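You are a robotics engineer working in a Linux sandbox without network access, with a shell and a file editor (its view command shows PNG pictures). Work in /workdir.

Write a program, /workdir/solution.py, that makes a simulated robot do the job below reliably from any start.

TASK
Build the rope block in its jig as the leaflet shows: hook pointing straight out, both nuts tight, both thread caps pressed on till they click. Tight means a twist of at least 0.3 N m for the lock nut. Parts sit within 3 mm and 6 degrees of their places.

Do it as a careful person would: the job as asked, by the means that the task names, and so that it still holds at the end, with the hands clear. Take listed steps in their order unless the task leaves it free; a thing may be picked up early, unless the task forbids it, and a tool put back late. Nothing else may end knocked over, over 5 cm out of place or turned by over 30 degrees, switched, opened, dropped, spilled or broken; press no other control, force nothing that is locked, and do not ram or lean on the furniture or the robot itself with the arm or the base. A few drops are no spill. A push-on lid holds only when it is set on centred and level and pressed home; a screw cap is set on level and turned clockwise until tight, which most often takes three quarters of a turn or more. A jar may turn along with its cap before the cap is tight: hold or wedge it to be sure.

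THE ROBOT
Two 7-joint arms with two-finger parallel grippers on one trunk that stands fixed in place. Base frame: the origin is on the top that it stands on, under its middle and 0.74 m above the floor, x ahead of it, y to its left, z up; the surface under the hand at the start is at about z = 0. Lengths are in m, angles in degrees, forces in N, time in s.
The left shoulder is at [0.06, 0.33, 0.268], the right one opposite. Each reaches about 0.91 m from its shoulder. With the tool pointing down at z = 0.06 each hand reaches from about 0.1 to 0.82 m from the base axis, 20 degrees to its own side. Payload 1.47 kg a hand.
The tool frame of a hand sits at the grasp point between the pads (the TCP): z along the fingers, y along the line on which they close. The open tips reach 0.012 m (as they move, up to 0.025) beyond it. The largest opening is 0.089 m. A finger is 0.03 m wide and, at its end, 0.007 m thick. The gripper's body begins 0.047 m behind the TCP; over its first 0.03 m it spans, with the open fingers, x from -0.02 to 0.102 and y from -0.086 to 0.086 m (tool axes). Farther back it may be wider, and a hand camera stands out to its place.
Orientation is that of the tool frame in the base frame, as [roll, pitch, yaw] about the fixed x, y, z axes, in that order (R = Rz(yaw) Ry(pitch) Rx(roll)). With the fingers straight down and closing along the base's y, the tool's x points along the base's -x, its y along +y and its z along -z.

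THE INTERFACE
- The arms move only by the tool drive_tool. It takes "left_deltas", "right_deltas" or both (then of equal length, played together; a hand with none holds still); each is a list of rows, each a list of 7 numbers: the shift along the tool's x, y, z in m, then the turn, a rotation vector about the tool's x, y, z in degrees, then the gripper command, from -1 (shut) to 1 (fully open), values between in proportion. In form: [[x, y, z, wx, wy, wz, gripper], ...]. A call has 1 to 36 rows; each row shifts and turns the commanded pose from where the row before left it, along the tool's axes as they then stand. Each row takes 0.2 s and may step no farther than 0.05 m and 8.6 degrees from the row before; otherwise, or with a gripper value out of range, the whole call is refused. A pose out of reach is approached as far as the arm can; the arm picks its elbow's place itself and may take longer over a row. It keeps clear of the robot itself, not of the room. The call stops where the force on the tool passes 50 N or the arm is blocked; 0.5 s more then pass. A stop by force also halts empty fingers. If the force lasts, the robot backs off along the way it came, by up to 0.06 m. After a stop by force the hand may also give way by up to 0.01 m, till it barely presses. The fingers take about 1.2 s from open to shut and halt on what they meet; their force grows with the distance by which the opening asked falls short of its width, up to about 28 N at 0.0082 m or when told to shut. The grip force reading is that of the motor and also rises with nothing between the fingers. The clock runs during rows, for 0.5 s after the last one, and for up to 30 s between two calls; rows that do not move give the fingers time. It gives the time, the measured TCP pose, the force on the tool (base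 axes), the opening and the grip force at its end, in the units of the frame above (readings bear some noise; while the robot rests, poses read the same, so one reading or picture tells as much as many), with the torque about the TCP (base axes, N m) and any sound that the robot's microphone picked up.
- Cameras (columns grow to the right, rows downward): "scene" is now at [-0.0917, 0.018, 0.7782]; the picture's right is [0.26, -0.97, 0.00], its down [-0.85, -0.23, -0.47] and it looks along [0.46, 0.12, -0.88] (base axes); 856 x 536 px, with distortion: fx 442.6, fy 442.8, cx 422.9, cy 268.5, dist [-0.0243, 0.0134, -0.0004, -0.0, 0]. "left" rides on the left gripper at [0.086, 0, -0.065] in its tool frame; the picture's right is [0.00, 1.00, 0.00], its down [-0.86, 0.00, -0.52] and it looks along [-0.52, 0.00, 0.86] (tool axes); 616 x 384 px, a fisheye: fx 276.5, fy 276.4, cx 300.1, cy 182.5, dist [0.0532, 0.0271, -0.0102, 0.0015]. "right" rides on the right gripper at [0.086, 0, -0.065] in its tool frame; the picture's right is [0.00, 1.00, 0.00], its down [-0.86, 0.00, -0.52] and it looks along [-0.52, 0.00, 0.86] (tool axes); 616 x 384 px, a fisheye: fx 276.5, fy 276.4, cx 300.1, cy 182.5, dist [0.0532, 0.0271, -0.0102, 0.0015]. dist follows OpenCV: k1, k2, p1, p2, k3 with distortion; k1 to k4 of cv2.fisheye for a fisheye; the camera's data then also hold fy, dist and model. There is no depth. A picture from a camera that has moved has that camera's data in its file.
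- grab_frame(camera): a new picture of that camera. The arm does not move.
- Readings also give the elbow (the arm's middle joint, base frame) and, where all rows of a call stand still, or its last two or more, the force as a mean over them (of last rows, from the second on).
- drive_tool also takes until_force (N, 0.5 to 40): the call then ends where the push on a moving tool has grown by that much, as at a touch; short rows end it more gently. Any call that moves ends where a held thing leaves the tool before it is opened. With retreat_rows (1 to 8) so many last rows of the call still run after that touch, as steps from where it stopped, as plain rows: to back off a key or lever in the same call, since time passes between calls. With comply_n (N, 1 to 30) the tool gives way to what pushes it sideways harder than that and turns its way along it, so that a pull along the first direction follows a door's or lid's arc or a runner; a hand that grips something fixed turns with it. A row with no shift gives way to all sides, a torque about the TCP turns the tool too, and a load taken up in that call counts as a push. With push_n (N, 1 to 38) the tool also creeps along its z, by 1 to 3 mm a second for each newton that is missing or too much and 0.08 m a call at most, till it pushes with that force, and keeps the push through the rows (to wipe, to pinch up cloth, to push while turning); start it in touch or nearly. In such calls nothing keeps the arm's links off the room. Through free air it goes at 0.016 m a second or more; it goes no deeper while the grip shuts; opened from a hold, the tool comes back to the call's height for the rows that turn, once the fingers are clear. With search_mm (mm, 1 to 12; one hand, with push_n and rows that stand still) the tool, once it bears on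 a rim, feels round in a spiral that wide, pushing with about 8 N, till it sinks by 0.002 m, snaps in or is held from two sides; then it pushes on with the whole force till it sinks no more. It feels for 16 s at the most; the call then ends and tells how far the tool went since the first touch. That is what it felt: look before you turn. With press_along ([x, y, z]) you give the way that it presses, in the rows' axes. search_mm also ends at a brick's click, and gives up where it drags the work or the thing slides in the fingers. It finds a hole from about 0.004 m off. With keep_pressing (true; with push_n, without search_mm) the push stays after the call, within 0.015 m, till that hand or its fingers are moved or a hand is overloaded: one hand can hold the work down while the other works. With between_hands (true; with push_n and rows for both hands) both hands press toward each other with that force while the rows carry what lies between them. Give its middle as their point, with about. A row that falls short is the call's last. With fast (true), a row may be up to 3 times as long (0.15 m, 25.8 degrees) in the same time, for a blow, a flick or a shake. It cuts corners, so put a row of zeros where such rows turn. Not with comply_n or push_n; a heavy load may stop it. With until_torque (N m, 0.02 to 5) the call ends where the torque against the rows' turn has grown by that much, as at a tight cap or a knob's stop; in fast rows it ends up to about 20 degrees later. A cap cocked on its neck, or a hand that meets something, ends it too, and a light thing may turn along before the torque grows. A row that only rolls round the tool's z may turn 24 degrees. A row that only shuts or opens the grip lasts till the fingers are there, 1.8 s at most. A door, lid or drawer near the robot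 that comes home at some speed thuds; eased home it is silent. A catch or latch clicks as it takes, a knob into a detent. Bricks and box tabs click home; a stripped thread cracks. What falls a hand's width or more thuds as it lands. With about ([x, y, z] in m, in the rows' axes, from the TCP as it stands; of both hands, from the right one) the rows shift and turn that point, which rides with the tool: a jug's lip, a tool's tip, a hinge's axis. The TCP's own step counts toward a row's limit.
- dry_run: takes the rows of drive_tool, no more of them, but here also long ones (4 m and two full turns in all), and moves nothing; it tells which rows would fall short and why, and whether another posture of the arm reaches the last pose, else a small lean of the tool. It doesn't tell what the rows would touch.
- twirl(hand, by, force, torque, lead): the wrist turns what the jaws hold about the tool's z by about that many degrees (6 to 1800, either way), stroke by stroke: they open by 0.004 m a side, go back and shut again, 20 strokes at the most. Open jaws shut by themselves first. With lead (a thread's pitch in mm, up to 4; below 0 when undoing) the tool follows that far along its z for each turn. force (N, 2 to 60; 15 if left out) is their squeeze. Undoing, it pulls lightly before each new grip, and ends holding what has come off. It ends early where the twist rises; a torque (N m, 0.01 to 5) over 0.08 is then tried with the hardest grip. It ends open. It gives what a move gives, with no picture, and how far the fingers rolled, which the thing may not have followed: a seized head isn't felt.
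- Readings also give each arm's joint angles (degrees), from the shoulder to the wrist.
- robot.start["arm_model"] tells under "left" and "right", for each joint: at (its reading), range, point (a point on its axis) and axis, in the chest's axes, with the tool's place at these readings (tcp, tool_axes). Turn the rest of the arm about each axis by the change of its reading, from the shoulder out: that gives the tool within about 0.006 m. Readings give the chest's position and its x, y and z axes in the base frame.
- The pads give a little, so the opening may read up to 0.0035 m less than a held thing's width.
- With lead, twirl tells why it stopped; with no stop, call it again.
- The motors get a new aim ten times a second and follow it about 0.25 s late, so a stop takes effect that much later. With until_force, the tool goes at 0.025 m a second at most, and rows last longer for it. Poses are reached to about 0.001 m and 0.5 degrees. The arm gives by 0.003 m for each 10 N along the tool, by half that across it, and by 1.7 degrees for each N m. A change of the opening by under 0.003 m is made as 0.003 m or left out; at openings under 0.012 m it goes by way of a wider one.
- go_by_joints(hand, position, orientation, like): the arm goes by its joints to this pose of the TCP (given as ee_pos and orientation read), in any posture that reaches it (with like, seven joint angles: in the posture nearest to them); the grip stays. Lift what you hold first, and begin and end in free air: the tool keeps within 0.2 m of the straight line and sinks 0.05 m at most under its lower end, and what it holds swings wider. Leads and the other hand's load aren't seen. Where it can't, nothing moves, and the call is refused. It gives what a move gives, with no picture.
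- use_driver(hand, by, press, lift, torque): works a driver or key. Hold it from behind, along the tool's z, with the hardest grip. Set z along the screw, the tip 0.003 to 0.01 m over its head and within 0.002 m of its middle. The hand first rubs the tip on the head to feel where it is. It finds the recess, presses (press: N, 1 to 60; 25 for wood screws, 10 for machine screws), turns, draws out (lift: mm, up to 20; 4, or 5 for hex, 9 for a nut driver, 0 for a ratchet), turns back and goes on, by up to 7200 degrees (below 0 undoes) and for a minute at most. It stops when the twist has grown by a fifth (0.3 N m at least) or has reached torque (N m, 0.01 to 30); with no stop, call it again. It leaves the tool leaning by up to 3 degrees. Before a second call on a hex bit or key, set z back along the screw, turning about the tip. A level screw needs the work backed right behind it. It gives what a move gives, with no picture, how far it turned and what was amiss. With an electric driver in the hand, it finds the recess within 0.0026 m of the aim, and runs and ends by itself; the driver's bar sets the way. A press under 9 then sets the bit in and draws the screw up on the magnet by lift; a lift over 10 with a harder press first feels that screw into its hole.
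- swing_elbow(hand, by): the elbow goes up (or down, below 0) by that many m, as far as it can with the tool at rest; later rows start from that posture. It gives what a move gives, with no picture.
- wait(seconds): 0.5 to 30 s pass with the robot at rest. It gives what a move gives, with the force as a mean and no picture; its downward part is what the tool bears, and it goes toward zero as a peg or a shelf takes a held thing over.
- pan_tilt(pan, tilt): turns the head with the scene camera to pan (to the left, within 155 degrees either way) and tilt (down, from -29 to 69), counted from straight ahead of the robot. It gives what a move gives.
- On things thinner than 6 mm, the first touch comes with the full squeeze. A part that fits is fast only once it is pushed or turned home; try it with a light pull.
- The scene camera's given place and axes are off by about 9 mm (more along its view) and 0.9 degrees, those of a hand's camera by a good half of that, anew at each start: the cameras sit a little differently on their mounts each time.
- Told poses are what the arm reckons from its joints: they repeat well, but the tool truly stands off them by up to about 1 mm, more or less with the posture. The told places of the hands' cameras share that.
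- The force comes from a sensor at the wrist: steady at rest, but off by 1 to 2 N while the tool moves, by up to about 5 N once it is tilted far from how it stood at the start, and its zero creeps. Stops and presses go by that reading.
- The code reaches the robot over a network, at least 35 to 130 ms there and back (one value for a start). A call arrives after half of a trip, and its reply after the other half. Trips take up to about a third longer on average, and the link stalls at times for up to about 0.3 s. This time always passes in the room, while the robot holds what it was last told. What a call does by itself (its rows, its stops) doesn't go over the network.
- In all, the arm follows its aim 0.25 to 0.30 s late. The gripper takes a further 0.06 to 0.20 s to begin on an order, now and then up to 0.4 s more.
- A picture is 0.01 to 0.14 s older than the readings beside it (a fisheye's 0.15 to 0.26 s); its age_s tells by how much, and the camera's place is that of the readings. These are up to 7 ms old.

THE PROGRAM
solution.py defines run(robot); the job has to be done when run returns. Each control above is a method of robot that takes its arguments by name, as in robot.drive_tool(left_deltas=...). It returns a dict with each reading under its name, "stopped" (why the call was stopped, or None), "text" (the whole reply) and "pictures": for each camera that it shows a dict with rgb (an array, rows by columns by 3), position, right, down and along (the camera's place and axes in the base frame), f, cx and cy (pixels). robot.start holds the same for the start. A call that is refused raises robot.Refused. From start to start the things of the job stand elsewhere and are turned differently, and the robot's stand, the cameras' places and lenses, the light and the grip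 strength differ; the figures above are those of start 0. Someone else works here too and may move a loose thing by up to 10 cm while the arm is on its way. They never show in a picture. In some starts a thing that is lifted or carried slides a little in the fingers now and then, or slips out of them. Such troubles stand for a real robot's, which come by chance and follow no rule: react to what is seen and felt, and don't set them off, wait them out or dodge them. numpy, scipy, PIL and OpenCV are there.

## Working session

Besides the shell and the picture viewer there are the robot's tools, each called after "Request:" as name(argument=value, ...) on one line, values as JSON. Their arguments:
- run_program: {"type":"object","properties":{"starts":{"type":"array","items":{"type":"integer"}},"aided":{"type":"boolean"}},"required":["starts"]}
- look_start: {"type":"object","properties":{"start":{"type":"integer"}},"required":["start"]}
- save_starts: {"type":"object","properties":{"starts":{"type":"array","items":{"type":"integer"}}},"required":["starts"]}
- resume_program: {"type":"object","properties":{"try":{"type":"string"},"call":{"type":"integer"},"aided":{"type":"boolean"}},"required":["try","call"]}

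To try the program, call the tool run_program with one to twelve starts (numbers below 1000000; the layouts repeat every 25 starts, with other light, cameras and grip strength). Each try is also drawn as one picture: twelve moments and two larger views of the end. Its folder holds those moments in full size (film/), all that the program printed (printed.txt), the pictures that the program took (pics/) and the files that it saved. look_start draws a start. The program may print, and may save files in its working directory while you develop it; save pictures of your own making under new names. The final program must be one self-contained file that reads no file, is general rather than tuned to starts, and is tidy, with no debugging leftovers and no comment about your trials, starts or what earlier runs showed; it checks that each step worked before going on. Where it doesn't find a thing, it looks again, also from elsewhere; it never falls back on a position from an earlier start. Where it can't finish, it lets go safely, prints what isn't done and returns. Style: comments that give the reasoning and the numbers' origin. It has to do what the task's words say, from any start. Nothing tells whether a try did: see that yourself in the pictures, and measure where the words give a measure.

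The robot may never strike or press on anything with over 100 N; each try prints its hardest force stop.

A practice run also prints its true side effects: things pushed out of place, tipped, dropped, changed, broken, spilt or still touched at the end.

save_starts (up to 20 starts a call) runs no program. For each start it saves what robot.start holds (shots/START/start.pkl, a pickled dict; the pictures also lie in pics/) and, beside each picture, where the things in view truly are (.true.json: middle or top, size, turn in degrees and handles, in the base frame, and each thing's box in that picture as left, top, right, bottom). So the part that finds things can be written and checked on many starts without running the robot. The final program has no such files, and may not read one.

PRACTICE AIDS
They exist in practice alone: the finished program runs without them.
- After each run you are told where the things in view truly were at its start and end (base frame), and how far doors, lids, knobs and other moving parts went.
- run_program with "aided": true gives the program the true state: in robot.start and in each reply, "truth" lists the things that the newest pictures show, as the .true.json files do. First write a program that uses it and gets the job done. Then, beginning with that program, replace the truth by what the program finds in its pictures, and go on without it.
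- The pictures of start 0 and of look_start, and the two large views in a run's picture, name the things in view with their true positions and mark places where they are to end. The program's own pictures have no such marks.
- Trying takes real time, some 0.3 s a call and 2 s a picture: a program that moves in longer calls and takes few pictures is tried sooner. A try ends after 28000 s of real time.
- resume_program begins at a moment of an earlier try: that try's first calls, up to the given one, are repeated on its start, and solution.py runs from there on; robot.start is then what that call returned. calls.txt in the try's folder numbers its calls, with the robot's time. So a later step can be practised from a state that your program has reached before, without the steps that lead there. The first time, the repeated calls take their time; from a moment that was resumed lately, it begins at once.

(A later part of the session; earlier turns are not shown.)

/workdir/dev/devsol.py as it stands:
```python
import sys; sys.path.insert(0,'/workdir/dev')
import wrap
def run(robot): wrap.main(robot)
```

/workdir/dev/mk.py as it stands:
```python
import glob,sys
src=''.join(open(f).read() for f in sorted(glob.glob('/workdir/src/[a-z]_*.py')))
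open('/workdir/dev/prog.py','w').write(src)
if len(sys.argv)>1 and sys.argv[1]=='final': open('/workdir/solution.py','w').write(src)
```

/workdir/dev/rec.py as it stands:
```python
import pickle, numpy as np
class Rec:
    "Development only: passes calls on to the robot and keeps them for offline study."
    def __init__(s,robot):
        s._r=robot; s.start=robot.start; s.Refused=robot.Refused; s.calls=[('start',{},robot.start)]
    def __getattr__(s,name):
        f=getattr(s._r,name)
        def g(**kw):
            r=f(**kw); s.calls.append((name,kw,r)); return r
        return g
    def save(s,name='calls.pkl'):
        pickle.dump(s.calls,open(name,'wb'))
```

```bash
cd /workdir; sed -n 1,330p src/h_job.py
```

```text
# --------------------------------------------------------------------------
# The job
# --------------------------------------------------------------------------

@dataclass
class Step:
    kind: Kind
    x: float            # the pin: 0 for the main pin, PIN_GAP for the hook's
    seat: float         # height of the part's underside at the end
    rest: float = None  # where it comes to rest when merely slid on, if that is higher

    def name(self):
        return f"{self.kind.name} on the {'hook' if self.x else 'main'} pin at {self.seat * 1000:.0f} mm"

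    def pose(self, yaw=0.0):
        return flat_pose((self.x, 0), self.rest or self.seat, yaw)


# The leaflet's order; the heights add up from the parts' thicknesses.
STEPS = [Step(SPACER, PIN_GAP, 0.012), Step(SHEAVE, 0, 0.012), Step(DIVIDER, 0, 0.028),
         Step(BUSH, PIN_GAP, 0.032), Step(SHEAVE, 0, 0.032), Step(HOOK, PIN_GAP, 0.032),
         Step(DIVIDER, 0, 0.048), Step(SPACER, PIN_GAP, 0.052), Step(SHEAVE, 0, 0.052),
         Step(TOP_PLATE, 0, 0.068), Step(NUT, 0, 0.075, 0.084), Step(NUT, PIN_GAP, 0.075, 0.084),
         Step(CAP, 0, 0.088, 0.089), Step(CAP, PIN_GAP, 0.088, 0.089)]

TIGHT = 0.3                                # N m, as the task asks
TABLE = (-0.06, -0.68), (0.96, 0.68)       # corners of the area that the arms can reach


class Job:
    def __init__(self, robot):
        self.robot = robot
        self.hands = [Hand(robot, name) for name in ("left", "right")]
        self.bench = Bench(self.hands)
        self.mover = Mover(self.bench)
        self.steps = list(STEPS)        # those still to do
        self.chart = None               # the table as first seen
        self.held = None                # the part in the fingers, its pose in the tool's frame

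    # ---- Looking round ----

    def get_ready(self):
        """Parks both arms straight ahead, first the one that stands farther out."""
        for hand in sorted(self.hands, key=lambda h: -h.side * h.aim[0][1]):
            radius, azimuth, _, roll, _ = hand.polar(hand.aim)
            if hand.side * azimuth < 0:         # stretching first brings the elbow in from the side
                radius = max(radius, 0.48)
            hand.move(hand.line(hand.from_polar(radius, azimuth, HIGH, roll, 0)))
            hand.unfold(hand.from_polar(0.48, 0, HIGH, roll, 0))
            hand.unfold(hand.from_polar(0.3, 0, HIGH, 0, 0))

    def look_round(self, places):
        """Pictures from high poses, which are safe wherever the leaflet and the wall stand."""
        views = []
        for hand in self.hands:
            for radius, azimuth, roll in places:
                hand.unfold(hand.from_polar(radius, hand.side * azimuth, HIGH, hand.side * roll, 0))
                views.append(hand.look())
            hand.unfold(hand.from_polar(0.3, 0, HIGH, 0, 0))
        return views

    def find_jig(self, views):
        bench = self.bench
        found = [find for view in views for find in close_up(view, bench.screens()).find(PINNED_PLATE)]
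        if not found:
            raise Trouble("the jig is not to be seen")
        bench.jig = bench.plate = max(found, key=lambda find: find[0])[1]
        chart = Map(*TABLE, 0.005, level=0.0)
        for view in views:
            chart.add(view, bench.screens())
        leaflet = chart.find_leaflet(bench.jig)
        if leaflet is None:
            raise Trouble("the leaflet is not to be seen, so no low move is safe")
        bench.set_leaflet(leaflet)
        return leaflet

    def calibrate(self, hand):
        """Pictures of the jig with the wrist turned all round, from near and far."""
        bench, views = self.bench, []
        azimuth = bearing(bench.jig[0] - hand.shoulder)
        for roll, z, ahead, aside in ((-130, 0.19, 0, 0), (-90, 0.14, 0, 0.05), (-40, 0.14, 0.04, 0),
                                      (0, 0.14, -0.04, -0.03), (40, 0.19, 0.03, 0.05),
                                      (90, 0.14, 0, -0.05), (130, 0.14, 0.03, 0.02)):
            yaw = azimuth + 180 + roll
            xy = bench.jig[0][:2] + ahead * heading(yaw) + aside * heading(yaw + 90)
            try:
                self.mover.travel(hand, (np.array([*xy, z]), tool_axes(yaw)), FULL_OPENING)
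                views.append(hand.look())
            except Trouble:
                continue
        if len(views) < 4:
            raise Trouble(f"the {hand.name} hand cannot look at the jig from enough sides")
        bench.jig, share = calibrate(views, bench.jig)
        bench.plate = bench.jig
        if share < 0.6:
            raise Trouble(f"the {hand.name} camera's pictures do not fit the pinned plate")
        return views

    def survey(self):
        bench = self.bench
        views = self.look_round(((0.3, 0, 50), (0.5, 0, -30), (0.5, 0, 125), (0.5, -28, -140),
                                 (0.5, -28, 40), (0.5, 0, 30)))
        try:
            leaflet = self.find_jig(views)
        except Trouble:
            views += self.look_round([(0.45, -25, roll) for roll in (0, 90, 150, -70, -150)] + [(0.55, 0, -130)])
            leaflet = self.find_jig(views)
        near = [view for hand in self.hands for view in self.calibrate(hand)]
        leaflet, share = fit_level(views, [view.unhidden() for view in views], leaflet_edges, leaflet,
                                   (0.02, 3.0), (12, 6, 3, 1.5))
        if share > 0.25:
            bench.set_leaflet(leaflet)
        handle = Map(*TABLE, 0.003, level=0.093)
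        for view in views:
            handle.add(view, bench.screens())
        blue = handle.points[handle.ring_share("blue", 0, 0.004) > 0.6][:, :2]
        if len(blue) > 20:
            bench.set_spanner(blue[np.linalg.norm(blue - np.median(blue, axis=0), axis=1) < 0.06])
        self.chart = Map(*TABLE, 0.00125)
        for view in views + near:
            self.chart.add(view, bench.screens())
        bench.notice(self.chart, (DIVIDER, TOP_PLATE))
        bench.set_rack()
        bench.notice(self.chart, self.kinds())
        self.search(self.kinds())

    def kinds(self):
        return list(dict.fromkeys(step.kind for step in self.steps))

    def missing(self, kinds):
        return [kind for kind in kinds if len(self.bench.lying(kind)) < sum(step.kind is kind for step in self.steps)]

    def search(self, kinds, likely=()):
        """Looks from one place after another until as many parts are known as are needed."""
        spots = [np.array([x, y]) for x in (0.15, 0.38, 0.6, 0.8) for y in (0.0, 0.22, -0.22, 0.47, -0.47)]
        if likely:
            spots = [*likely, *sorted(spots, key=lambda spot: math.dist(spot, likely[0]))]
        for spot in spots:
            if not self.missing(kinds):
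                return
            view = self.look_at(spot)
            if view:
                self.bench.notice(close_up(view, self.bench.screens()), self.kinds())

    def look_at(self, spot):
        """A picture of that place from the first pose that gives one, or None."""
        for hand in sorted(self.hands, key=lambda h: math.dist(h.shoulder[:2], spot)):
            for z, roll, back in itertools.product((0.24, HIGH), (0, 70, -70, 140, -140), (0.0, 0.12)):
                yaw = bearing(spot - hand.shoulder[:2]) + 180 + roll
                pose = np.array([*(spot - back * heading(yaw)), z]), tool_axes(yaw)
                if not self.mover.has_failed(hand, pose) and self.mover.approach(hand, pose, FULL_OPENING):
                    try:
                        self.mover.travel(hand, pose, FULL_OPENING)
                        return hand.look()
                    except Trouble:
                        break
        return None

    # ---- Choosing a grip ----

    def seat_yaws(self, step, grasp):
        """The part's turns on its pin. The fingers have to close across the line of the pins.

        Tightening the nuts turns the pinned plate clockwise to the end of its play and leaves
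        the hook behind on its rest, so the hook is laid for that.
        """
        if step.kind is HOOK:
            return [wrap(bearing(self.bench.jig[1][:, 0]) - bearing(self.bench.plate[1][:, 0])) - 3.0]
        return [0.0] if step.kind.tail else [a - yaw_and_lean(grasp[1])[0] for a in (0, 180)]

    def seat_pose(self, hand, step, grasp):
        """The tool's pose with the part on its seat, or None if this grip cannot put it there."""
        bench, solids = self.bench, self.bench.obstacles(hand, jig=False)
        poses = [compose(compose(bench.plate, step.pose(yaw)), grasp) for yaw in self.seat_yaws(step, grasp)]
        for pose in sorted(poses, key=lambda pose: abs(hand.polar(pose)[3])):
            above = raised(pose, 0.135 - step.pose()[0][2])
            if (abs(yaw_and_lean(pose[1])[1]) < 13 and not self.mover.has_failed(hand, above)
                    and self.mover.clear(hand, [raised(pose, 0.01), above], step.kind.opening(), solids)):
                return pose
        return None

    def choices(self, part, step, direct_only=False):
        """The grips on a part as (cost, hand, grasp), the best first."""
        bench, kind, found = self.bench, part.kind, []
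        for hand in self.hands:
            solids = bench.obstacles(hand, without=part)
            for lean, grasp in grasps(kind):
                pose = compose(part.pose, grasp)
                if (direct_only and abs(lean) > 13) or self.mover.has_failed(hand, hover(pose)):
                    continue
                gap = bench.clearance(hand, pose, kind.opening(), solids)
                if gap <= 0:
                    continue
                seat = self.seat_pose(hand, step, grasp) if abs(lean) < 13 else None
                if seat is None and direct_only:
                    continue
                radius, _, _, roll, _ = hand.polar(pose)
                # Setting the part down on the way is the last resort. Otherwise: room round the
                # fingers, an upright tool, little wrist roll (above all with the elbow folded), no
                # arm that has failed there, and a middling reach.
                cost = (60 * (seat is None) + np.interp(gap, (0, 0.004, 0.012), (90, 15, 0))
                        + 1.2 * abs(lean) + (0.06 if radius > 0.2 else 0.3) * abs(roll)
                        + 25 * self.mover.failures_near(hand, hover(pose))
                        + 100 * max(0, 0.26 - radius, radius - 0.55) + 150 * max(0, -hand.side * pose[0][1])
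                        + (0 if seat is None else 0.06 * abs(hand.polar(seat)[3])))
                found.append((cost, hand, grasp))
        return sorted(found, key=lambda choice: choice[0])

    def usable(self, hand, part, grasp):
        """Whether there is a way to a grip, and straight down to it."""
        pose, opening = compose(part.pose, grasp), part.kind.opening()
        return (self.mover.clear(hand, [raised(pose, z) for z in (0.0, 0.015, 0.035, 0.055)], opening,
                                 self.bench.obstacles(hand, without=part))
                and self.mover.approach(hand, hover(pose), opening) is not None)

    def choose(self, step):
        """The best (hand, part, grasp) for a step, or None."""
        choices = [(cost - 100 * part.score, hand, part, grasp) for part in self.bench.lying(step.kind)
                   for cost, hand, grasp in self.choices(part, step)]
        return next((choice[1:] for choice in sorted(choices, key=lambda choice: choice[0])
                     if self.usable(*choice[1:])), None)

    def better_place(self, part, step):
        """A shift over free ground that brings a part to where it can be gripped, or None."""
        bench, kind, before = self.bench, part.kind, part.pose
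        solids = [solid for solid in bench.obstacles(self.hands[0], without=part) if solid not in bench.rack]
        if before[0][2] > 0:        # a plate stays on its rails
            ways = [side * bench.jig[1][:, 1] for side in (1, -1)]
        else:
            solids, ways = solids + bench.rack, [np.r_[heading(angle), 0] for angle in range(0, 360, 30)]
        points = apply(before, kind.points())
        least = min(0.006, min(solid.distance(points).min() for solid in solids)) - 0.001
        best, best_cost = None, math.inf
        for shift in (length * way for length in (0.04, 0.07) for way in ways):
            swept = np.vstack([points + u * shift for u in (0.25, 0.5, 0.75, 1)])
            if (min(solid.distance(swept).min() for solid in solids) > least
                    and bench.ground(before[0] + 1.3 * shift) == before[0][2]):
                part.pose = before[0] + shift, before[1]
                cost = min((choice[0] for choice in self.choices(part, step)), default=math.inf)
                part.pose = before
                if cost < best_cost:
                    best, best_cost = shift, cost
        return best

    def drag(self, part, shift):
        """Slides a part that no grip can reach, such as a plate close to a shoulder, under the shut fingertips."""
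        bench = self.bench
        top = apply(part.pose, (0.016 if part.kind.foot else 0, 0, part.kind.height))
        hands = sorted(self.hands, key=lambda hand: math.dist(hand.shoulder, top))
        for lean, hand, roll in itertools.product((0, 12, 24, -20), hands, (0, 30, -30, 60, -60, 90, -90)):
            axes = tool_axes(bearing(top - hand.shoulder) + 180 + roll, lean)
            pose = top - axes @ [0.015 * np.sign(lean), 0, tip_reach(0)], axes
            way = [(pose[0] + u * shift, axes) for u in (0, 0.5, 1)]
            if (not self.mover.has_failed(hand, hover(pose))
                    and self.mover.clear(hand, way, 0.0, bench.obstacles(hand, without=part))
                    and self.mover.approach(hand, hover(pose), 0.0)):
                break
        else:
            return False
        self.mover.travel(hand, hover(pose), 0.0)
        if self.still_there(hand, part):
            self.mover.reach_down(hand, pose, 0.012)
            hand.lower(raised(pose, -0.004), 3)
            # Two millimetres deeper make about 6 N, and the pads grip better than the ground.
            hand.follow(hand.line((hand.aim[0] + shift - 0.002 * UP, axes), raised(hand.aim, -0.002), 0.006), rest=1)
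            part.pose = part.pose[0] + shift, part.pose[1]
            hand.lift(hover(pose)[0][2])
        return True

    # ---- Fetching ----

    def measure(self, part, view):
        """Fits a loose part's edges in a close picture; returns whether they are there."""
        pose, share = locate([view], [view.unhidden(self.bench.screens())], part.kind.edges, part.pose,
                             0.009, part.kind.turns())
        if share > 0.45:
            part.pose = pose
        return share > 0.45

    def still_there(self, hand, part):
        """Looks at a part and its neighbours from close by; returns whether it lies where it was seen."""
        bench, view = self.bench, hand.look()
        bench.notice(close_up(view, bench.screens()), self.kinds())
        for other in bench.loose:
            if other is not part and math.dist(other.pose[0], part.pose[0]) < 0.09:
                self.measure(other, view)
        if part in bench.loose and not self.measure(part, view):
            bench.loose.remove(part)
        return part in bench.loose

    def find_grip(self, step):
        """Brings a hand over a part and looks at it until the grip and the picture agree."""
        bench, last_seen = self.bench, None
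        for _ in range(8):
            choice = self.choose(step)
            if choice is None:
                shifts = ((part, self.better_place(part, step)) for part in bench.lying(step.kind))
                if not any(shift is not None and self.drag(part, shift) for part, shift in shifts):
                    self.look_again(step.kind, last_seen)
                continue
            hand, part, grasp = choice
            last_seen = part.pose[0][:2]
            yaw, lean = yaw_and_lean(compose(part.pose, grasp)[1])
            self.mover.travel(hand, hover(compose(part.pose, grasp)), step.kind.opening())
            if not self.still_there(hand, part):
                continue
            for _, other, grasp in self.choices(part, step):
                to_yaw, to_lean = yaw_and_lean(compose(part.pose, grasp)[1])
                if (other is hand and abs(to_lean - lean) < 1 and abs(wrap(to_yaw - yaw)) < 35
                        and self.usable(hand, part, grasp)):
                    return hand, part, grasp
        raise Trouble(f"no hand can get at a {step.kind.name}")

    def look_again(self, kind, last_seen):
        """Forgets the parts of a kind, and seeks them anew, first where they were."""
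        known = self.bench.lying(kind)
        self.bench.loose = [part for part in self.bench.loose if part not in known]
        self.search([kind], [part.pose[0][:2] for part in known] + ([] if last_seen is None else [last_seen]))
        if not self.bench.lying(kind):
            raise Stuck(f"no {kind.name} is to be seen")

    def pick(self, step):
        hand, part, grasp = self.find_grip(step)
        kind, pose = part.kind, compose(part.pose, grasp)
        self.mover.reach_down(hand, pose, 0.024)
        if hand.lower(pose, 6) > 0.003:
            raise Trouble(f"the fingers met something beside the {kind.name}")
        width = hand.grip(0.0)
```

```bash
cd /workdir; sed -n 330,620p src/h_job.py; cat dev/wrap.py dev/res.py
```

```text
        width = hand.grip(0.0)
        # The pads give by up to 3.5 mm, and a nut is 2.6 mm wider over its corners.
        if not -0.005 < width - kind.width() < 0.003:
            hand.grip(kind.opening())
            raise Trouble(f"the fingers closed to {width * 1000:.0f} mm on the {kind.name}")
        self.bench.loose.remove(part)
        in_hand = compose(invert(hand.pose()), part.pose)
        in_hand[0][1] = invert(grasp)[0][1]             # the fingers have centred it
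        self.held = Part(kind, in_hand)
        hand.lift(hand.aim[0][2] + 0.045)
        return hand

    def holds(self, hand):
        return hand.reading("grip_width") > self.held.kind.width() - 0.006

    def still_held(self, hand):
        if not self.holds(hand):
            raise Trouble(f"the {self.held.kind.name} slipped out of the fingers")

    def release(self, hand):
        kind, self.held = self.held.kind, None
        hand.grip(kind.opening())

    def spare_place(self, hand, step):
        """A tool pose that sets the held part on free table, from where it can go straight to its pin."""
        bench, kind, grasp = self.bench, self.held.kind, invert(self.held.pose)
        solids = bench.obstacles(hand)
        spots = np.array([(x, y, 0.004) for x in np.arange(0.14, 0.7, 0.03) for y in np.arange(-0.45, 0.46, 0.03)])
        room = np.min([solid.distance(spots) for solid in solids], axis=0)
        table = sample(self.chart.ring_share("table", 0, 0.08), self.chart.cells(spots))
        reach = np.linalg.norm(spots[:, :2] - hand.shoulder[:2], axis=1)
        cost = np.abs(reach - 0.42) + 0.5 * np.linalg.norm(spots - hand.aim[0], axis=1) - 4 * np.minimum(room, 0.07)
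        for index in np.argsort(cost):
            if room[index] < kind.radius + 0.02 or table[index] < 0.6:
                continue
            azimuth = bearing(spots[index] - hand.shoulder)
            for roll in (0, 40, -40, 80, -80, 120, -120):
                part = Part(kind, flat_pose(spots[index], 0, azimuth + 180 + roll - yaw_and_lean(grasp[1])[0]))
                pose, points = compose(part.pose, grasp), apply(part.pose, kind.points())
                if (min(solid.distance(points).min() for solid in solids) > 0.015
                        and not self.mover.has_failed(hand, raised(pose, 0.045))
                        and self.mover.clear(hand, [pose, raised(pose, 0.045), raised(pose, 0.075)], kind.opening(), solids)
                        and self.choices(part, step, direct_only=True)):
                    return part, pose
        raise Trouble(f"there is no free place for the {kind.name}")

    def set_down(self, hand, step):
        part, pose = self.spare_place(hand, step)
        self.mover.carry(hand, self.held, raised(pose, 0.045))
        self.still_held(hand)
        hand.lower(pose, 3)
        self.release(hand)
        self.bench.loose.append(part)
        hand.lift(pose[0][2] + 0.075)

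    # ---- Putting a part on its pin ----

    def measure_pins(self, views):
        """Fits the pinned plate's pose to the bare pins; returns whether they were seen."""
        bench = self.bench
        load = [apply(self.held.pose, self.held.kind.points())] if self.held else []
        masks = [view.unhidden([apply(view.tool, points) for points in load]) for view in views]
        bare = bench.bare_from(0), bench.bare_from(PIN_GAP)
        if min(bare) > PIN_TOP:
            return False
        turns = range(-4, 5, 2) if max(bare) < PIN_TOP else (0,)        # one pin alone tells no turn
        pose, share = locate(views, masks, lambda eye: pin_edges(eye, *bare), bench.plate, 0.003, turns)
        if share > 0.4:
            bench.plate = pose
        return share > 0.4

    def measure_held(self, view):
        """Fits the held part's edges; returns whether it still sits as it was gripped."""
        view = copy.copy(view)
        view.tool = self.bench.origin
        kind, before = self.held.kind, self.held.pose
        pose, share = locate([view], [view.unhidden()], kind.edges, before, 0.005, kind.turns())
        self.held.pose = pose
        return share > 0.4 and math.dist(pose[0], before[0]) < (0.004 if kind is HOOK else 0.002)

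    def line_up(self, hand, step):
        """Looks at the pins from both sides of the load, then returns the tool's pose at the seat."""
        seat = self.seat_pose(hand, step, invert(self.held.pose))
        if seat is None:
            return None
        views, yaw = [], yaw_and_lean(seat[1])[0]
        above = raised(seat, 0.135 - step.pose()[0][2])
        sides = [np.r_[0.03 * heading(yaw) + side * heading(yaw + 90), 0] for side in (0.06, -0.06)]
        for shift in sorted(sides, key=lambda shift: math.dist(above[0] + shift, hand.aim[0])):
            self.mover.carry(hand, self.held, (above[0] + shift, above[1]))
            self.still_held(hand)
            views.append(hand.look())
        self.still_held(hand)
        if not self.measure_held(views[-1]):
            return None
        if not self.measure_pins(views):
            raise Trouble("the pins are not where they were")
        return self.seat_pose(hand, step, invert(self.held.pose))

    def feel_for_hole(self, hand, step):
        """Rubs the held part round on the ledge where it has caught; returns whether it sank in.

        The spiral's turns lie 0.45 mm apart, about the play of a bore, and it ends 2.5 mm out.
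        A plate is rocked as well, for its second hole. A push of 2 N does not tilt the part.
        """
        hole = flat_pose(apply(self.bench.plate, (step.x, 0, 0)), 0)
        tool, level = compose(invert(hole), hand.aim), hand.pose()[0][2]
        poses = []
        for angle in 214 * np.sqrt(np.arange(1, 91)):           # 0.5 mm apart
            radius = 0.00045 * angle / 360
            rock = 700 * radius * heading(1.6 * angle)[1] if step.kind.foot else 0.0
            poses.append(compose(hole, compose(flat_pose(radius * heading(angle), 0, rock), tool)))
        for first in range(0, len(poses), 5):
            hand.rub(poses[first:first + 5], 2)
            if hand.pose()[0][2] < level - 0.0015:
                return True
        return False

    def slide_on(self, hand, step, seat):
        """Lowers the held part over its pin; returns whether it went all the way.

        It may catch on the pin's tip, on its shoulder or on the bush. A stop comes 0.25 s late,
        so the way down is slow: more than a few newtons would tilt the part in the fingers.
        """
        hand.move(hand.line(raised(seat, hand.aim[0][2] - seat[0][2])))
        hand.move(hand.line(raised(seat, PIN_TOP + 0.004 - step.pose()[0][2]), step=0.01), rest=2)
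        # On the lowest seats the hand would meet the pins' tips; the part slides the rest alone.
        body = apply(seat, hand_points(round(step.kind.opening(), 3))[1])
        short = next(z for z in np.arange(0.0005, 0.06, 0.001)
                     if all(pin.distance(body + z * UP).min() > 0.002 for pin in self.bench.pins()))
        goal = raised(seat, short)
        for _ in range(12):
            self.still_held(hand)
            missing = hand.lower(goal, 1.5 if step.kind.tail else 2.5, 0.0012)
            if missing < 0.002:
                return True
            if not self.feel_for_hole(hand, step):
                break
            goal = np.r_[hand.pose()[0][:2], goal[0][2]], hand.aim[1]
            hand.follow([raised(goal, hand.aim[0][2] - goal[0][2])])        # takes the side load off
        # Once the hook is well over the bush, lifting it would draw the bush off too; let go, it settles.
        if step.kind is HOOK and missing < 0.01:
            return True
        hand.lift(seat[0][2] + 0.135 - step.pose()[0][2])
        return False

    def seated(self, hand, step):
        """Looks whether the colours of the part's top show round its pin, at the right height."""
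        bench, kind = self.bench, step.kind
        yaw = yaw_and_lean(hand.aim[1])[0]
        middle = apply(bench.plate, (step.x, 0, 0))[:2]
        hand.lift(0.15)
        hand.opening = FULL_OPENING
        bench.built.append(Part(kind, step.pose()))
        for aside in (0.0, 0.03):
            hand.move(hand.arc((np.r_[middle + 0.03 * heading(yaw) + aside * heading(yaw + 90), 0.15], tool_axes(yaw))))
            view = hand.look()
            self.measure_pins([view])
            top = raised(compose(bench.plate, step.pose()), kind.height)
            pins = [post(bench.plate, 0.006, top[0][2], PIN_TOP, x).points() for x in (0, PIN_GAP)]
            mask, colours = view.unhidden([] if kind is CAP else pins, margin=1), colours_of(view.tone)
            pixels = view.project(apply(top, ring(*kind.top[1:])))
            # The share is 0.7 or more with the part there, and 0.35 at most without it.
            if np.average(sample(colours[kind.top[0]], pixels), weights=sample(mask, pixels) + 1e-6) > 0.5:
                return True
        bench.built.pop()
        return False

    def twist(self, hand):
        """Turns the shut fingers on the nut; returns the greatest twist that they kept up.

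        A brisk stroke tightens most. The slow one after it passes all of a flat and a corner
        and reads the wrist's sensor at rest, until the twist is a tenth above what is asked.
        """
        radius, azimuth, z, roll, _ = hand.polar(hand.aim)
        hand.opening = NUT.opening()
        hand.move(hand.arc(hand.from_polar(radius, azimuth, z, np.clip(roll, 40, 150), 0)), rest=1)
        (place, axes), zero, twist = hand.aim, hand.reading("moment")[2], 0.0
        hand.grip(0.0)
        hand.follow([(place, axes @ turn("z", angle)) for angle in range(23, 116, 23)])
        for angle in range(118, 185, 3):
            hand.follow([(place, axes @ turn("z", angle))])
            twist = max(twist, hand.reading("moment")[2] - zero)
            if twist >= 1.1 * TIGHT:
                break
        hand.grip(NUT.opening())
        return twist

    def tighten(self, hand, step):
        """Runs the nut down its thread, six turns of 1.5 mm, and tightens it."""
        xy = apply(self.bench.plate, (step.x, 0, 0))[:2]
        hand.opening = NUT.opening()
        hand.move(hand.line((np.r_[xy, hand.aim[0][2]], hand.aim[1])))
        for lap in range(8):
            # The tips go down with the nut, 3 mm a lap, but must stay above the top plate.
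            tips = max(step.rest + 0.002 - 0.003 * lap, step.seat + 0.0035)
            hand.lower((np.r_[xy, tips + tip_reach(NUT.width())], tool_axes(yaw_and_lean(hand.aim[1])[0])), 6)
            if lap >= 3 and self.twist(hand) >= TIGHT:
                hand.lift(0.15)
                self.bench.built[-1].pose[0][2] = step.seat
                return
            hand.twirl(720, 1.5)
        raise Trouble("the nut does not get tight")

    def press(self, hand, step):
        """Presses the cap home with the shut fingertips; it takes up to about 35 N."""
        xy = apply(self.bench.plate, (step.x, 0, 0))[:2]
        home = np.array([*xy, step.seat + CAP.height + tip_reach(0)]), tool_axes(yaw_and_lean(hand.aim[1])[0])
        hand.grip(0.0)
        hand.move(hand.line(raised(home, 0.008)))
        for force in (24, 32, 39):
            # The arm gives by 3 mm for each 10 N.
            hand.follow(hand.line(raised(home, -0.016), step=0.001), until_force=force)
            clicked = bool(hand.reply.get("heard"))
            hand.move(hand.line(raised(home, 0.004)))
            if clicked:
                return
        raise Trouble("the cap did not click")

    def place(self, step):
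        """Fetches a part and slides it on. One that sits badly in the fingers is set down instead."""
        hand = self.pick(step)
        for _ in range(2):
            seat = self.line_up(hand, step)
            if seat is None:
                break
            if self.slide_on(hand, step, seat):
                self.release(hand)
                return
        self.set_down(hand, step)

    def empty_hand(self, step):
        """After a trouble: sets down what the hand still holds, and lifts it clear."""
        hand = self.mover.active
        for _ in range(3):
            hand.lift(min(hand.aim[0][2] + 0.045, 0.16))
            if not (self.held and self.holds(hand)):
                self.held = None
                return
            with contextlib.suppress(Trouble):
                self.set_down(hand, step)
        if self.held:
            raise Stuck(f"there is no way to set the {step.kind.name} down")

    def put_on(self, step):
        """Tries until the part is seen on its pin; returns the hand that put it there."""
        for _ in range(25):
            try:
                self.place(step)
            except Trouble as trouble:
                print(f"{step.name()}: {trouble}")
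                self.empty_hand(step)
            hand = self.mover.active
            below = hand.aim[0][:2]
            if math.dist(below, apply(self.bench.plate, (step.x, 0, 0))[:2]) < 0.045 and self.seated(hand, step):
                return hand
            self.search([step.kind], [below])       # for one that has dropped
        raise Stuck(f"the {step.kind.name} does not get onto its pin")

    def build(self):
        self.get_ready()
        self.survey()
        while self.steps:
            step = self.steps[0]
            hand = self.put_on(step)
            if step.kind is NUT:
                self.tighten(hand, step)
            if step.kind is CAP:
                self.press(hand, step)
            self.steps.pop(0)

    def leave(self):
        """Lets go of anything still held, right on what lies below, and takes the hand clear."""
        hand = self.mover.active
        if self.held:
            hand.lower(raised(hand.aim, 0.025 - hand.aim[0][2]), 3)
            self.release(hand)
        if hand:
            hand.lift(0.15)
            self.mover.park()


def run(robot):
    job = Job(robot)
    try:
        job.build()
        print("The rope block is built.")
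    except (Trouble, Stuck, robot.Refused) as trouble:
        print(f"Stopped: {trouble}. Not done: {job.steps[0].name()} and the {len(job.steps) - 1} steps after it.")
    with contextlib.suppress(Trouble, robot.Refused):
        job.leave()
"""Development harness: records calls and logs what the program does."""
import sys,time,pickle,traceback; sys.path.insert(0,'/workdir/dev')
import prog, numpy as np
from prog import *
from rec import Rec
LOG=[]; FITS=[]; STATE=[]
def main(robot,job_hook=None):
    R=Rec(robot)
    def now():
        return next((r['time'] for n,k,r in R.calls[::-1] if 'time' in r),0)
    def log(*a): LOG.append(f'[{len(R.calls)-1} {now():.0f}s] '+' '.join(str(x) for x in a))
    def say(*a): log('!!',*a); str(a[0]).startswith(('Stop','Trace','The ')) and print(str(a[0])[-200:])
    prog.print=say; prog.log=log
    def after(cls,name,fmt):
        f=getattr(cls,name)
        def g(*a,**k):
            r=f(*a,**k); s=fmt(r,*a,**k)
            if s is not None: log(name,s)
            return r
        setattr(cls,name,g)
    def pol(h,p): return np.round(h.polar(p)*[100,1,100,1,1]).astype(int).tolist()
    fl=prog.fit_level; lc=prog.locate; first=[None]
    def locate(views,masks,edges,pose,*a):
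        first[0]=pose; return lc(views,masks,edges,pose,*a)
    prog.locate=locate
    def fit_level(views,masks,edges,pose,*a,**k):
        p,q=fl(views,masks,edges,pose,*a,**k); pose=first[0] or pose; first[0]=None; d=compose(invert(pose),p); who=sys._getframe(1)
        while who.f_code.co_name.startswith(('<','locate')) or who.f_code.co_name.startswith('fit'): who=who.f_back
        log('   fit',who.f_code.co_name,(d[0][:2]*1e3).round(2),round(bearing(d[1][:,0]),1),'q',round(q,2))
        FITS.append(dict(who=who.f_code.co_name,line=len(LOG)-1,calls=[v.call for v in views],pose=p,start=pose,q=q,px=[v.project(apply(p,edges(apply(invert(p),v.camera()[0]))[0])) for v in views],masks=[m>0 for m in masks]))
        return p,q
    prog.fit_level=fit_level
    lk=Hand.look
    def look(h):
        v=lk(h); v.call=len(R.calls)-1; return v
    Hand.look=look
    after(prog,'calibrate',lambda r,v,j:f'{len(v)} {r[0][0].round(4)} {bearing(r[0][1][:,0]):.2f} q {r[1]:.2f}')
    after(Job,'survey',lambda r,j:[(p.kind.name[:5],*p.pose[0][:2].round(3).tolist(),round(float(p.score),2)) for p in j.bench.loose])
    after(Job,'choose',lambda r,j,s:r and f'{s.kind.name} {r[1].pose[0][:2].round(3)} {r[0].name} {pol(r[0],compose(r[1].pose,r[2]))}')
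    after(Job,'drag',lambda r,j,p,s:f'{p.kind.name} {s.round(3)} {r}')
    after(Job,'look_at',lambda r,j,s:f'{np.round(s,2)} {r is not None}')
    after(Job,'spare_place',lambda r,*a:r[0].pose[0].round(3))
    after(Job,'feel_for_hole',lambda r,j,h,s:f'{r}')
    after(Hand,'lower',lambda r,h,g,f,*a:f'{r*1e3:.1f} F{h.reading("ft_force")} M{h.reading("moment")}')
    after(Hand,'grip',lambda r,h,o:f'{r*1e3:.1f}' if o==0 else None)
    after(Job,'seated',lambda r,j,h,s,*a:f'{s.name()} {r}')
    after(Job,'twist',lambda r,*a:f'{r:.2f}')
    do=Job.put_on
    def do2(j,step):
        log('=====',step.name())
        STATE.append(dict(call=len(R.calls)-1,steps=len(j.steps),mounts=[h.mount for h in j.hands],hues=[h.table_hue for h in j.hands],aims=[h.aim for h in j.hands],openings=[h.opening for h in j.hands],active=j.mover.active and j.mover.active.name,
            bench={k:getattr(j.bench,k) for k in('leaflet','walls','rack','spanner','jig','plate')},loose=[(p.kind.name,p.pose,p.score) for p in j.bench.loose]))
        return do(j,step)
    Job.put_on=do2
    t0=time.process_time()
    try: (job_hook or prog.run)(R)
    except Exception: say(traceback.format_exc()[-900:])
    finally:
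        for i,(n,k,r) in enumerate(R.calls):
            if n=='twirl' or 'heard' in r: LOG.append(f'#{i} {n} {r.get("fingers rolled")} {r.get("heard")} {(r.get("stopped") or "")[:75]}')
        LOG.append(f'cpu {time.process_time()-t0:.0f}')
        R.save(); open('log.txt','w').write('\n'.join(LOG)+'\n'); pickle.dump((FITS,STATE),open('fits.pkl','wb'))
"""Goes on with a recorded try from the beginning of step k, with the present program."""
import wrap
from rv import *
def resume(robot,run,k,then=None):
    d,calls,fits,state=open_run(run); H,V=views(calls,state,state[0]['call']+1)
    def hook(R):
        j=job_at(calls,state,k); j.robot=R; built=j.bench.built; j.bench.built=[]
        j.chart=Map(*TABLE,.00125)
        for v in list(V.values())[:26]: j.chart.add(v,j.bench.screens())
        j.bench.built=built
        for h,hue in zip(j.hands,state[k]['hues']): h.robot=R; h.reply=R.start; h.table_hue=hue
        if then: return then(j)
        j.get_ready=j.survey=lambda:None; J=prog.Job; prog.Job=lambda r:j; prog.run(R)
    wrap.main(robot,hook)
if __name__=='__main__':
    d,calls,fits,state=open_run(sys.argv[1]); print([(k,STEPS[k].kind.name[:5],s['call']) for k,s in enumerate(state)])
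```

```bash
cd /workdir; python3 dev/mk.py; cat > solution.py <<'E'
def run(robot):
    for kw in (dict(push_n=2,press_along=[0.1,0,0.995]),dict(push_n=2)):
        try:
            r=robot.drive_tool(right_deltas=[[0.0005,0,0,0,0,0,1]]*5,**kw)
            print(kw,r['right_ee_pos'],r['stopped'],r['text'][:300])
        except robot.Refused as e: print('Refused',kw,e)
E
```

```text
(no output)
```

Request:
run_program(starts=[0], aided=true)

```text
start 0: the program ran to its end; ended at 3 s after 2 calls; force stops 0; side effects: none; picture: runs/027_start0/film.png
truly, at the start (base frame, m): rope sheave middle [0.333, 0.475, 0.008], turned 21.0 degrees; rope sheave middle [0.123, 0.129, 0.008], turned 51.0 degrees; rope sheave middle [0.225, 0.297, 0.008], turned -136.0 degrees; divider plate middle [0.2, -0.173, 0.016], turned -90.0 degrees; black spacer middle [0.176, 0.497, 0.008], turned -111.0 degrees; divider plate middle [0.29, -0.173, 0.016], turned -90.0 degrees; black spacer middle [0.367, 0.217, 0.008], turned -12.0 degrees; top cheek plate middle [0.381, -0.174, 0.017], turned -90.0 degrees; brass hook bush middle [0.124, 0.224, 0.008], turned 152.0 degrees; lifting hook middle [0.312, 0.557, 0.008], turned 179.0 degrees; lock nut middle [0.349, -0.063, 0.006], turned 104.0 degrees; thread cap middle [0.405, -0.071, 0.008], turned -166.0 degrees; lock nut middle [0.306, 0.205, 0.006], turned 9.0 degrees; thread cap middle [0.409, 0.084, 0.008], turned 127.0 degrees; pinned cheek plate middle [0.25, 0.104, 0.051], turned -90.0 degrees; block leaflet middle [0.555, 0.21, 0.133], turned -86.0 degrees
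truly, at the end (base frame, m): rope sheave middle [0.333, 0.475, 0.008], turned 21.0 degrees; rope sheave middle [0.123, 0.129, 0.008], turned 51.0 degrees; rope sheave middle [0.225, 0.297, 0.008], turned -136.0 degrees; divider plate middle [0.2, -0.173, 0.016], turned -90.0 degrees; black spacer middle [0.176, 0.497, 0.008], turned -111.0 degrees; divider plate middle [0.29, -0.173, 0.016], turned -90.0 degrees; black spacer middle [0.367, 0.217, 0.008], turned -12.0 degrees; top cheek plate middle [0.381, -0.174, 0.017], turned -90.0 degrees; brass hook bush middle [0.124, 0.224, 0.008], turned 152.0 degrees; lifting hook middle [0.312, 0.557, 0.008], turned 179.0 degrees; lock nut middle [0.349, -0.063, 0.006], turned 104.0 degrees; thread cap middle [0.405, -0.071, 0.008], turned -166.0 degrees; lock nut middle [0.306, 0.205, 0.006], turned 9.0 degrees; thread cap middle [0.409, 0.084, 0.008], turned 127.0 degrees; pinned cheek plate middle [0.25, 0.104, 0.051], turned -90.0 degrees; block leaflet middle [0.555, 0.21, 0.133], turned -86.0 degrees
{'push_n': 2, 'press_along': [0.1, 0, 0.995]} [0.3864, 0.0388, 0.2961] None time: 1.6
left_ee_pos: [0.3971, 0.4412, 0.3315]
left_orientation: [179.9, 0.0, -179.9]
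left_ft_force: [0.1, -0.1, 0.0]
left_moment: [0.01, 0.0, 0.0]
left_grip_width: 0.089
left_gripper_force: 0.1
left_joint angles: [-32.4, -24.7, 11.2, 123.3, 4.7, 80.9, 157.2]
left_elbow: [0.0019, 0.2809, 0.556]
rig
{'push_n': 2} [0.3845, 0.038, 0.2915] None time: 3.2
left_ee_pos: [0.3971, 0.4412, 0.3314]
left_orientation: [179.9, 0.0, -179.9]
left_ft_force: [0.1, -0.1, 0.2]
left_moment: [0.02, 0.03, 0.0]
left_grip_width: 0.089
left_gripper_force: 0.1
left_joint angles: [-32.4, -24.7, 11.2, 123.3, 4.7, 80.9, 157.2]
left_elbow: [0.0019, 0.2809, 0.556]
ri
```

```bash
cd /workdir; cp dev/devsol.py solution.py
```

```text
(no output)
```

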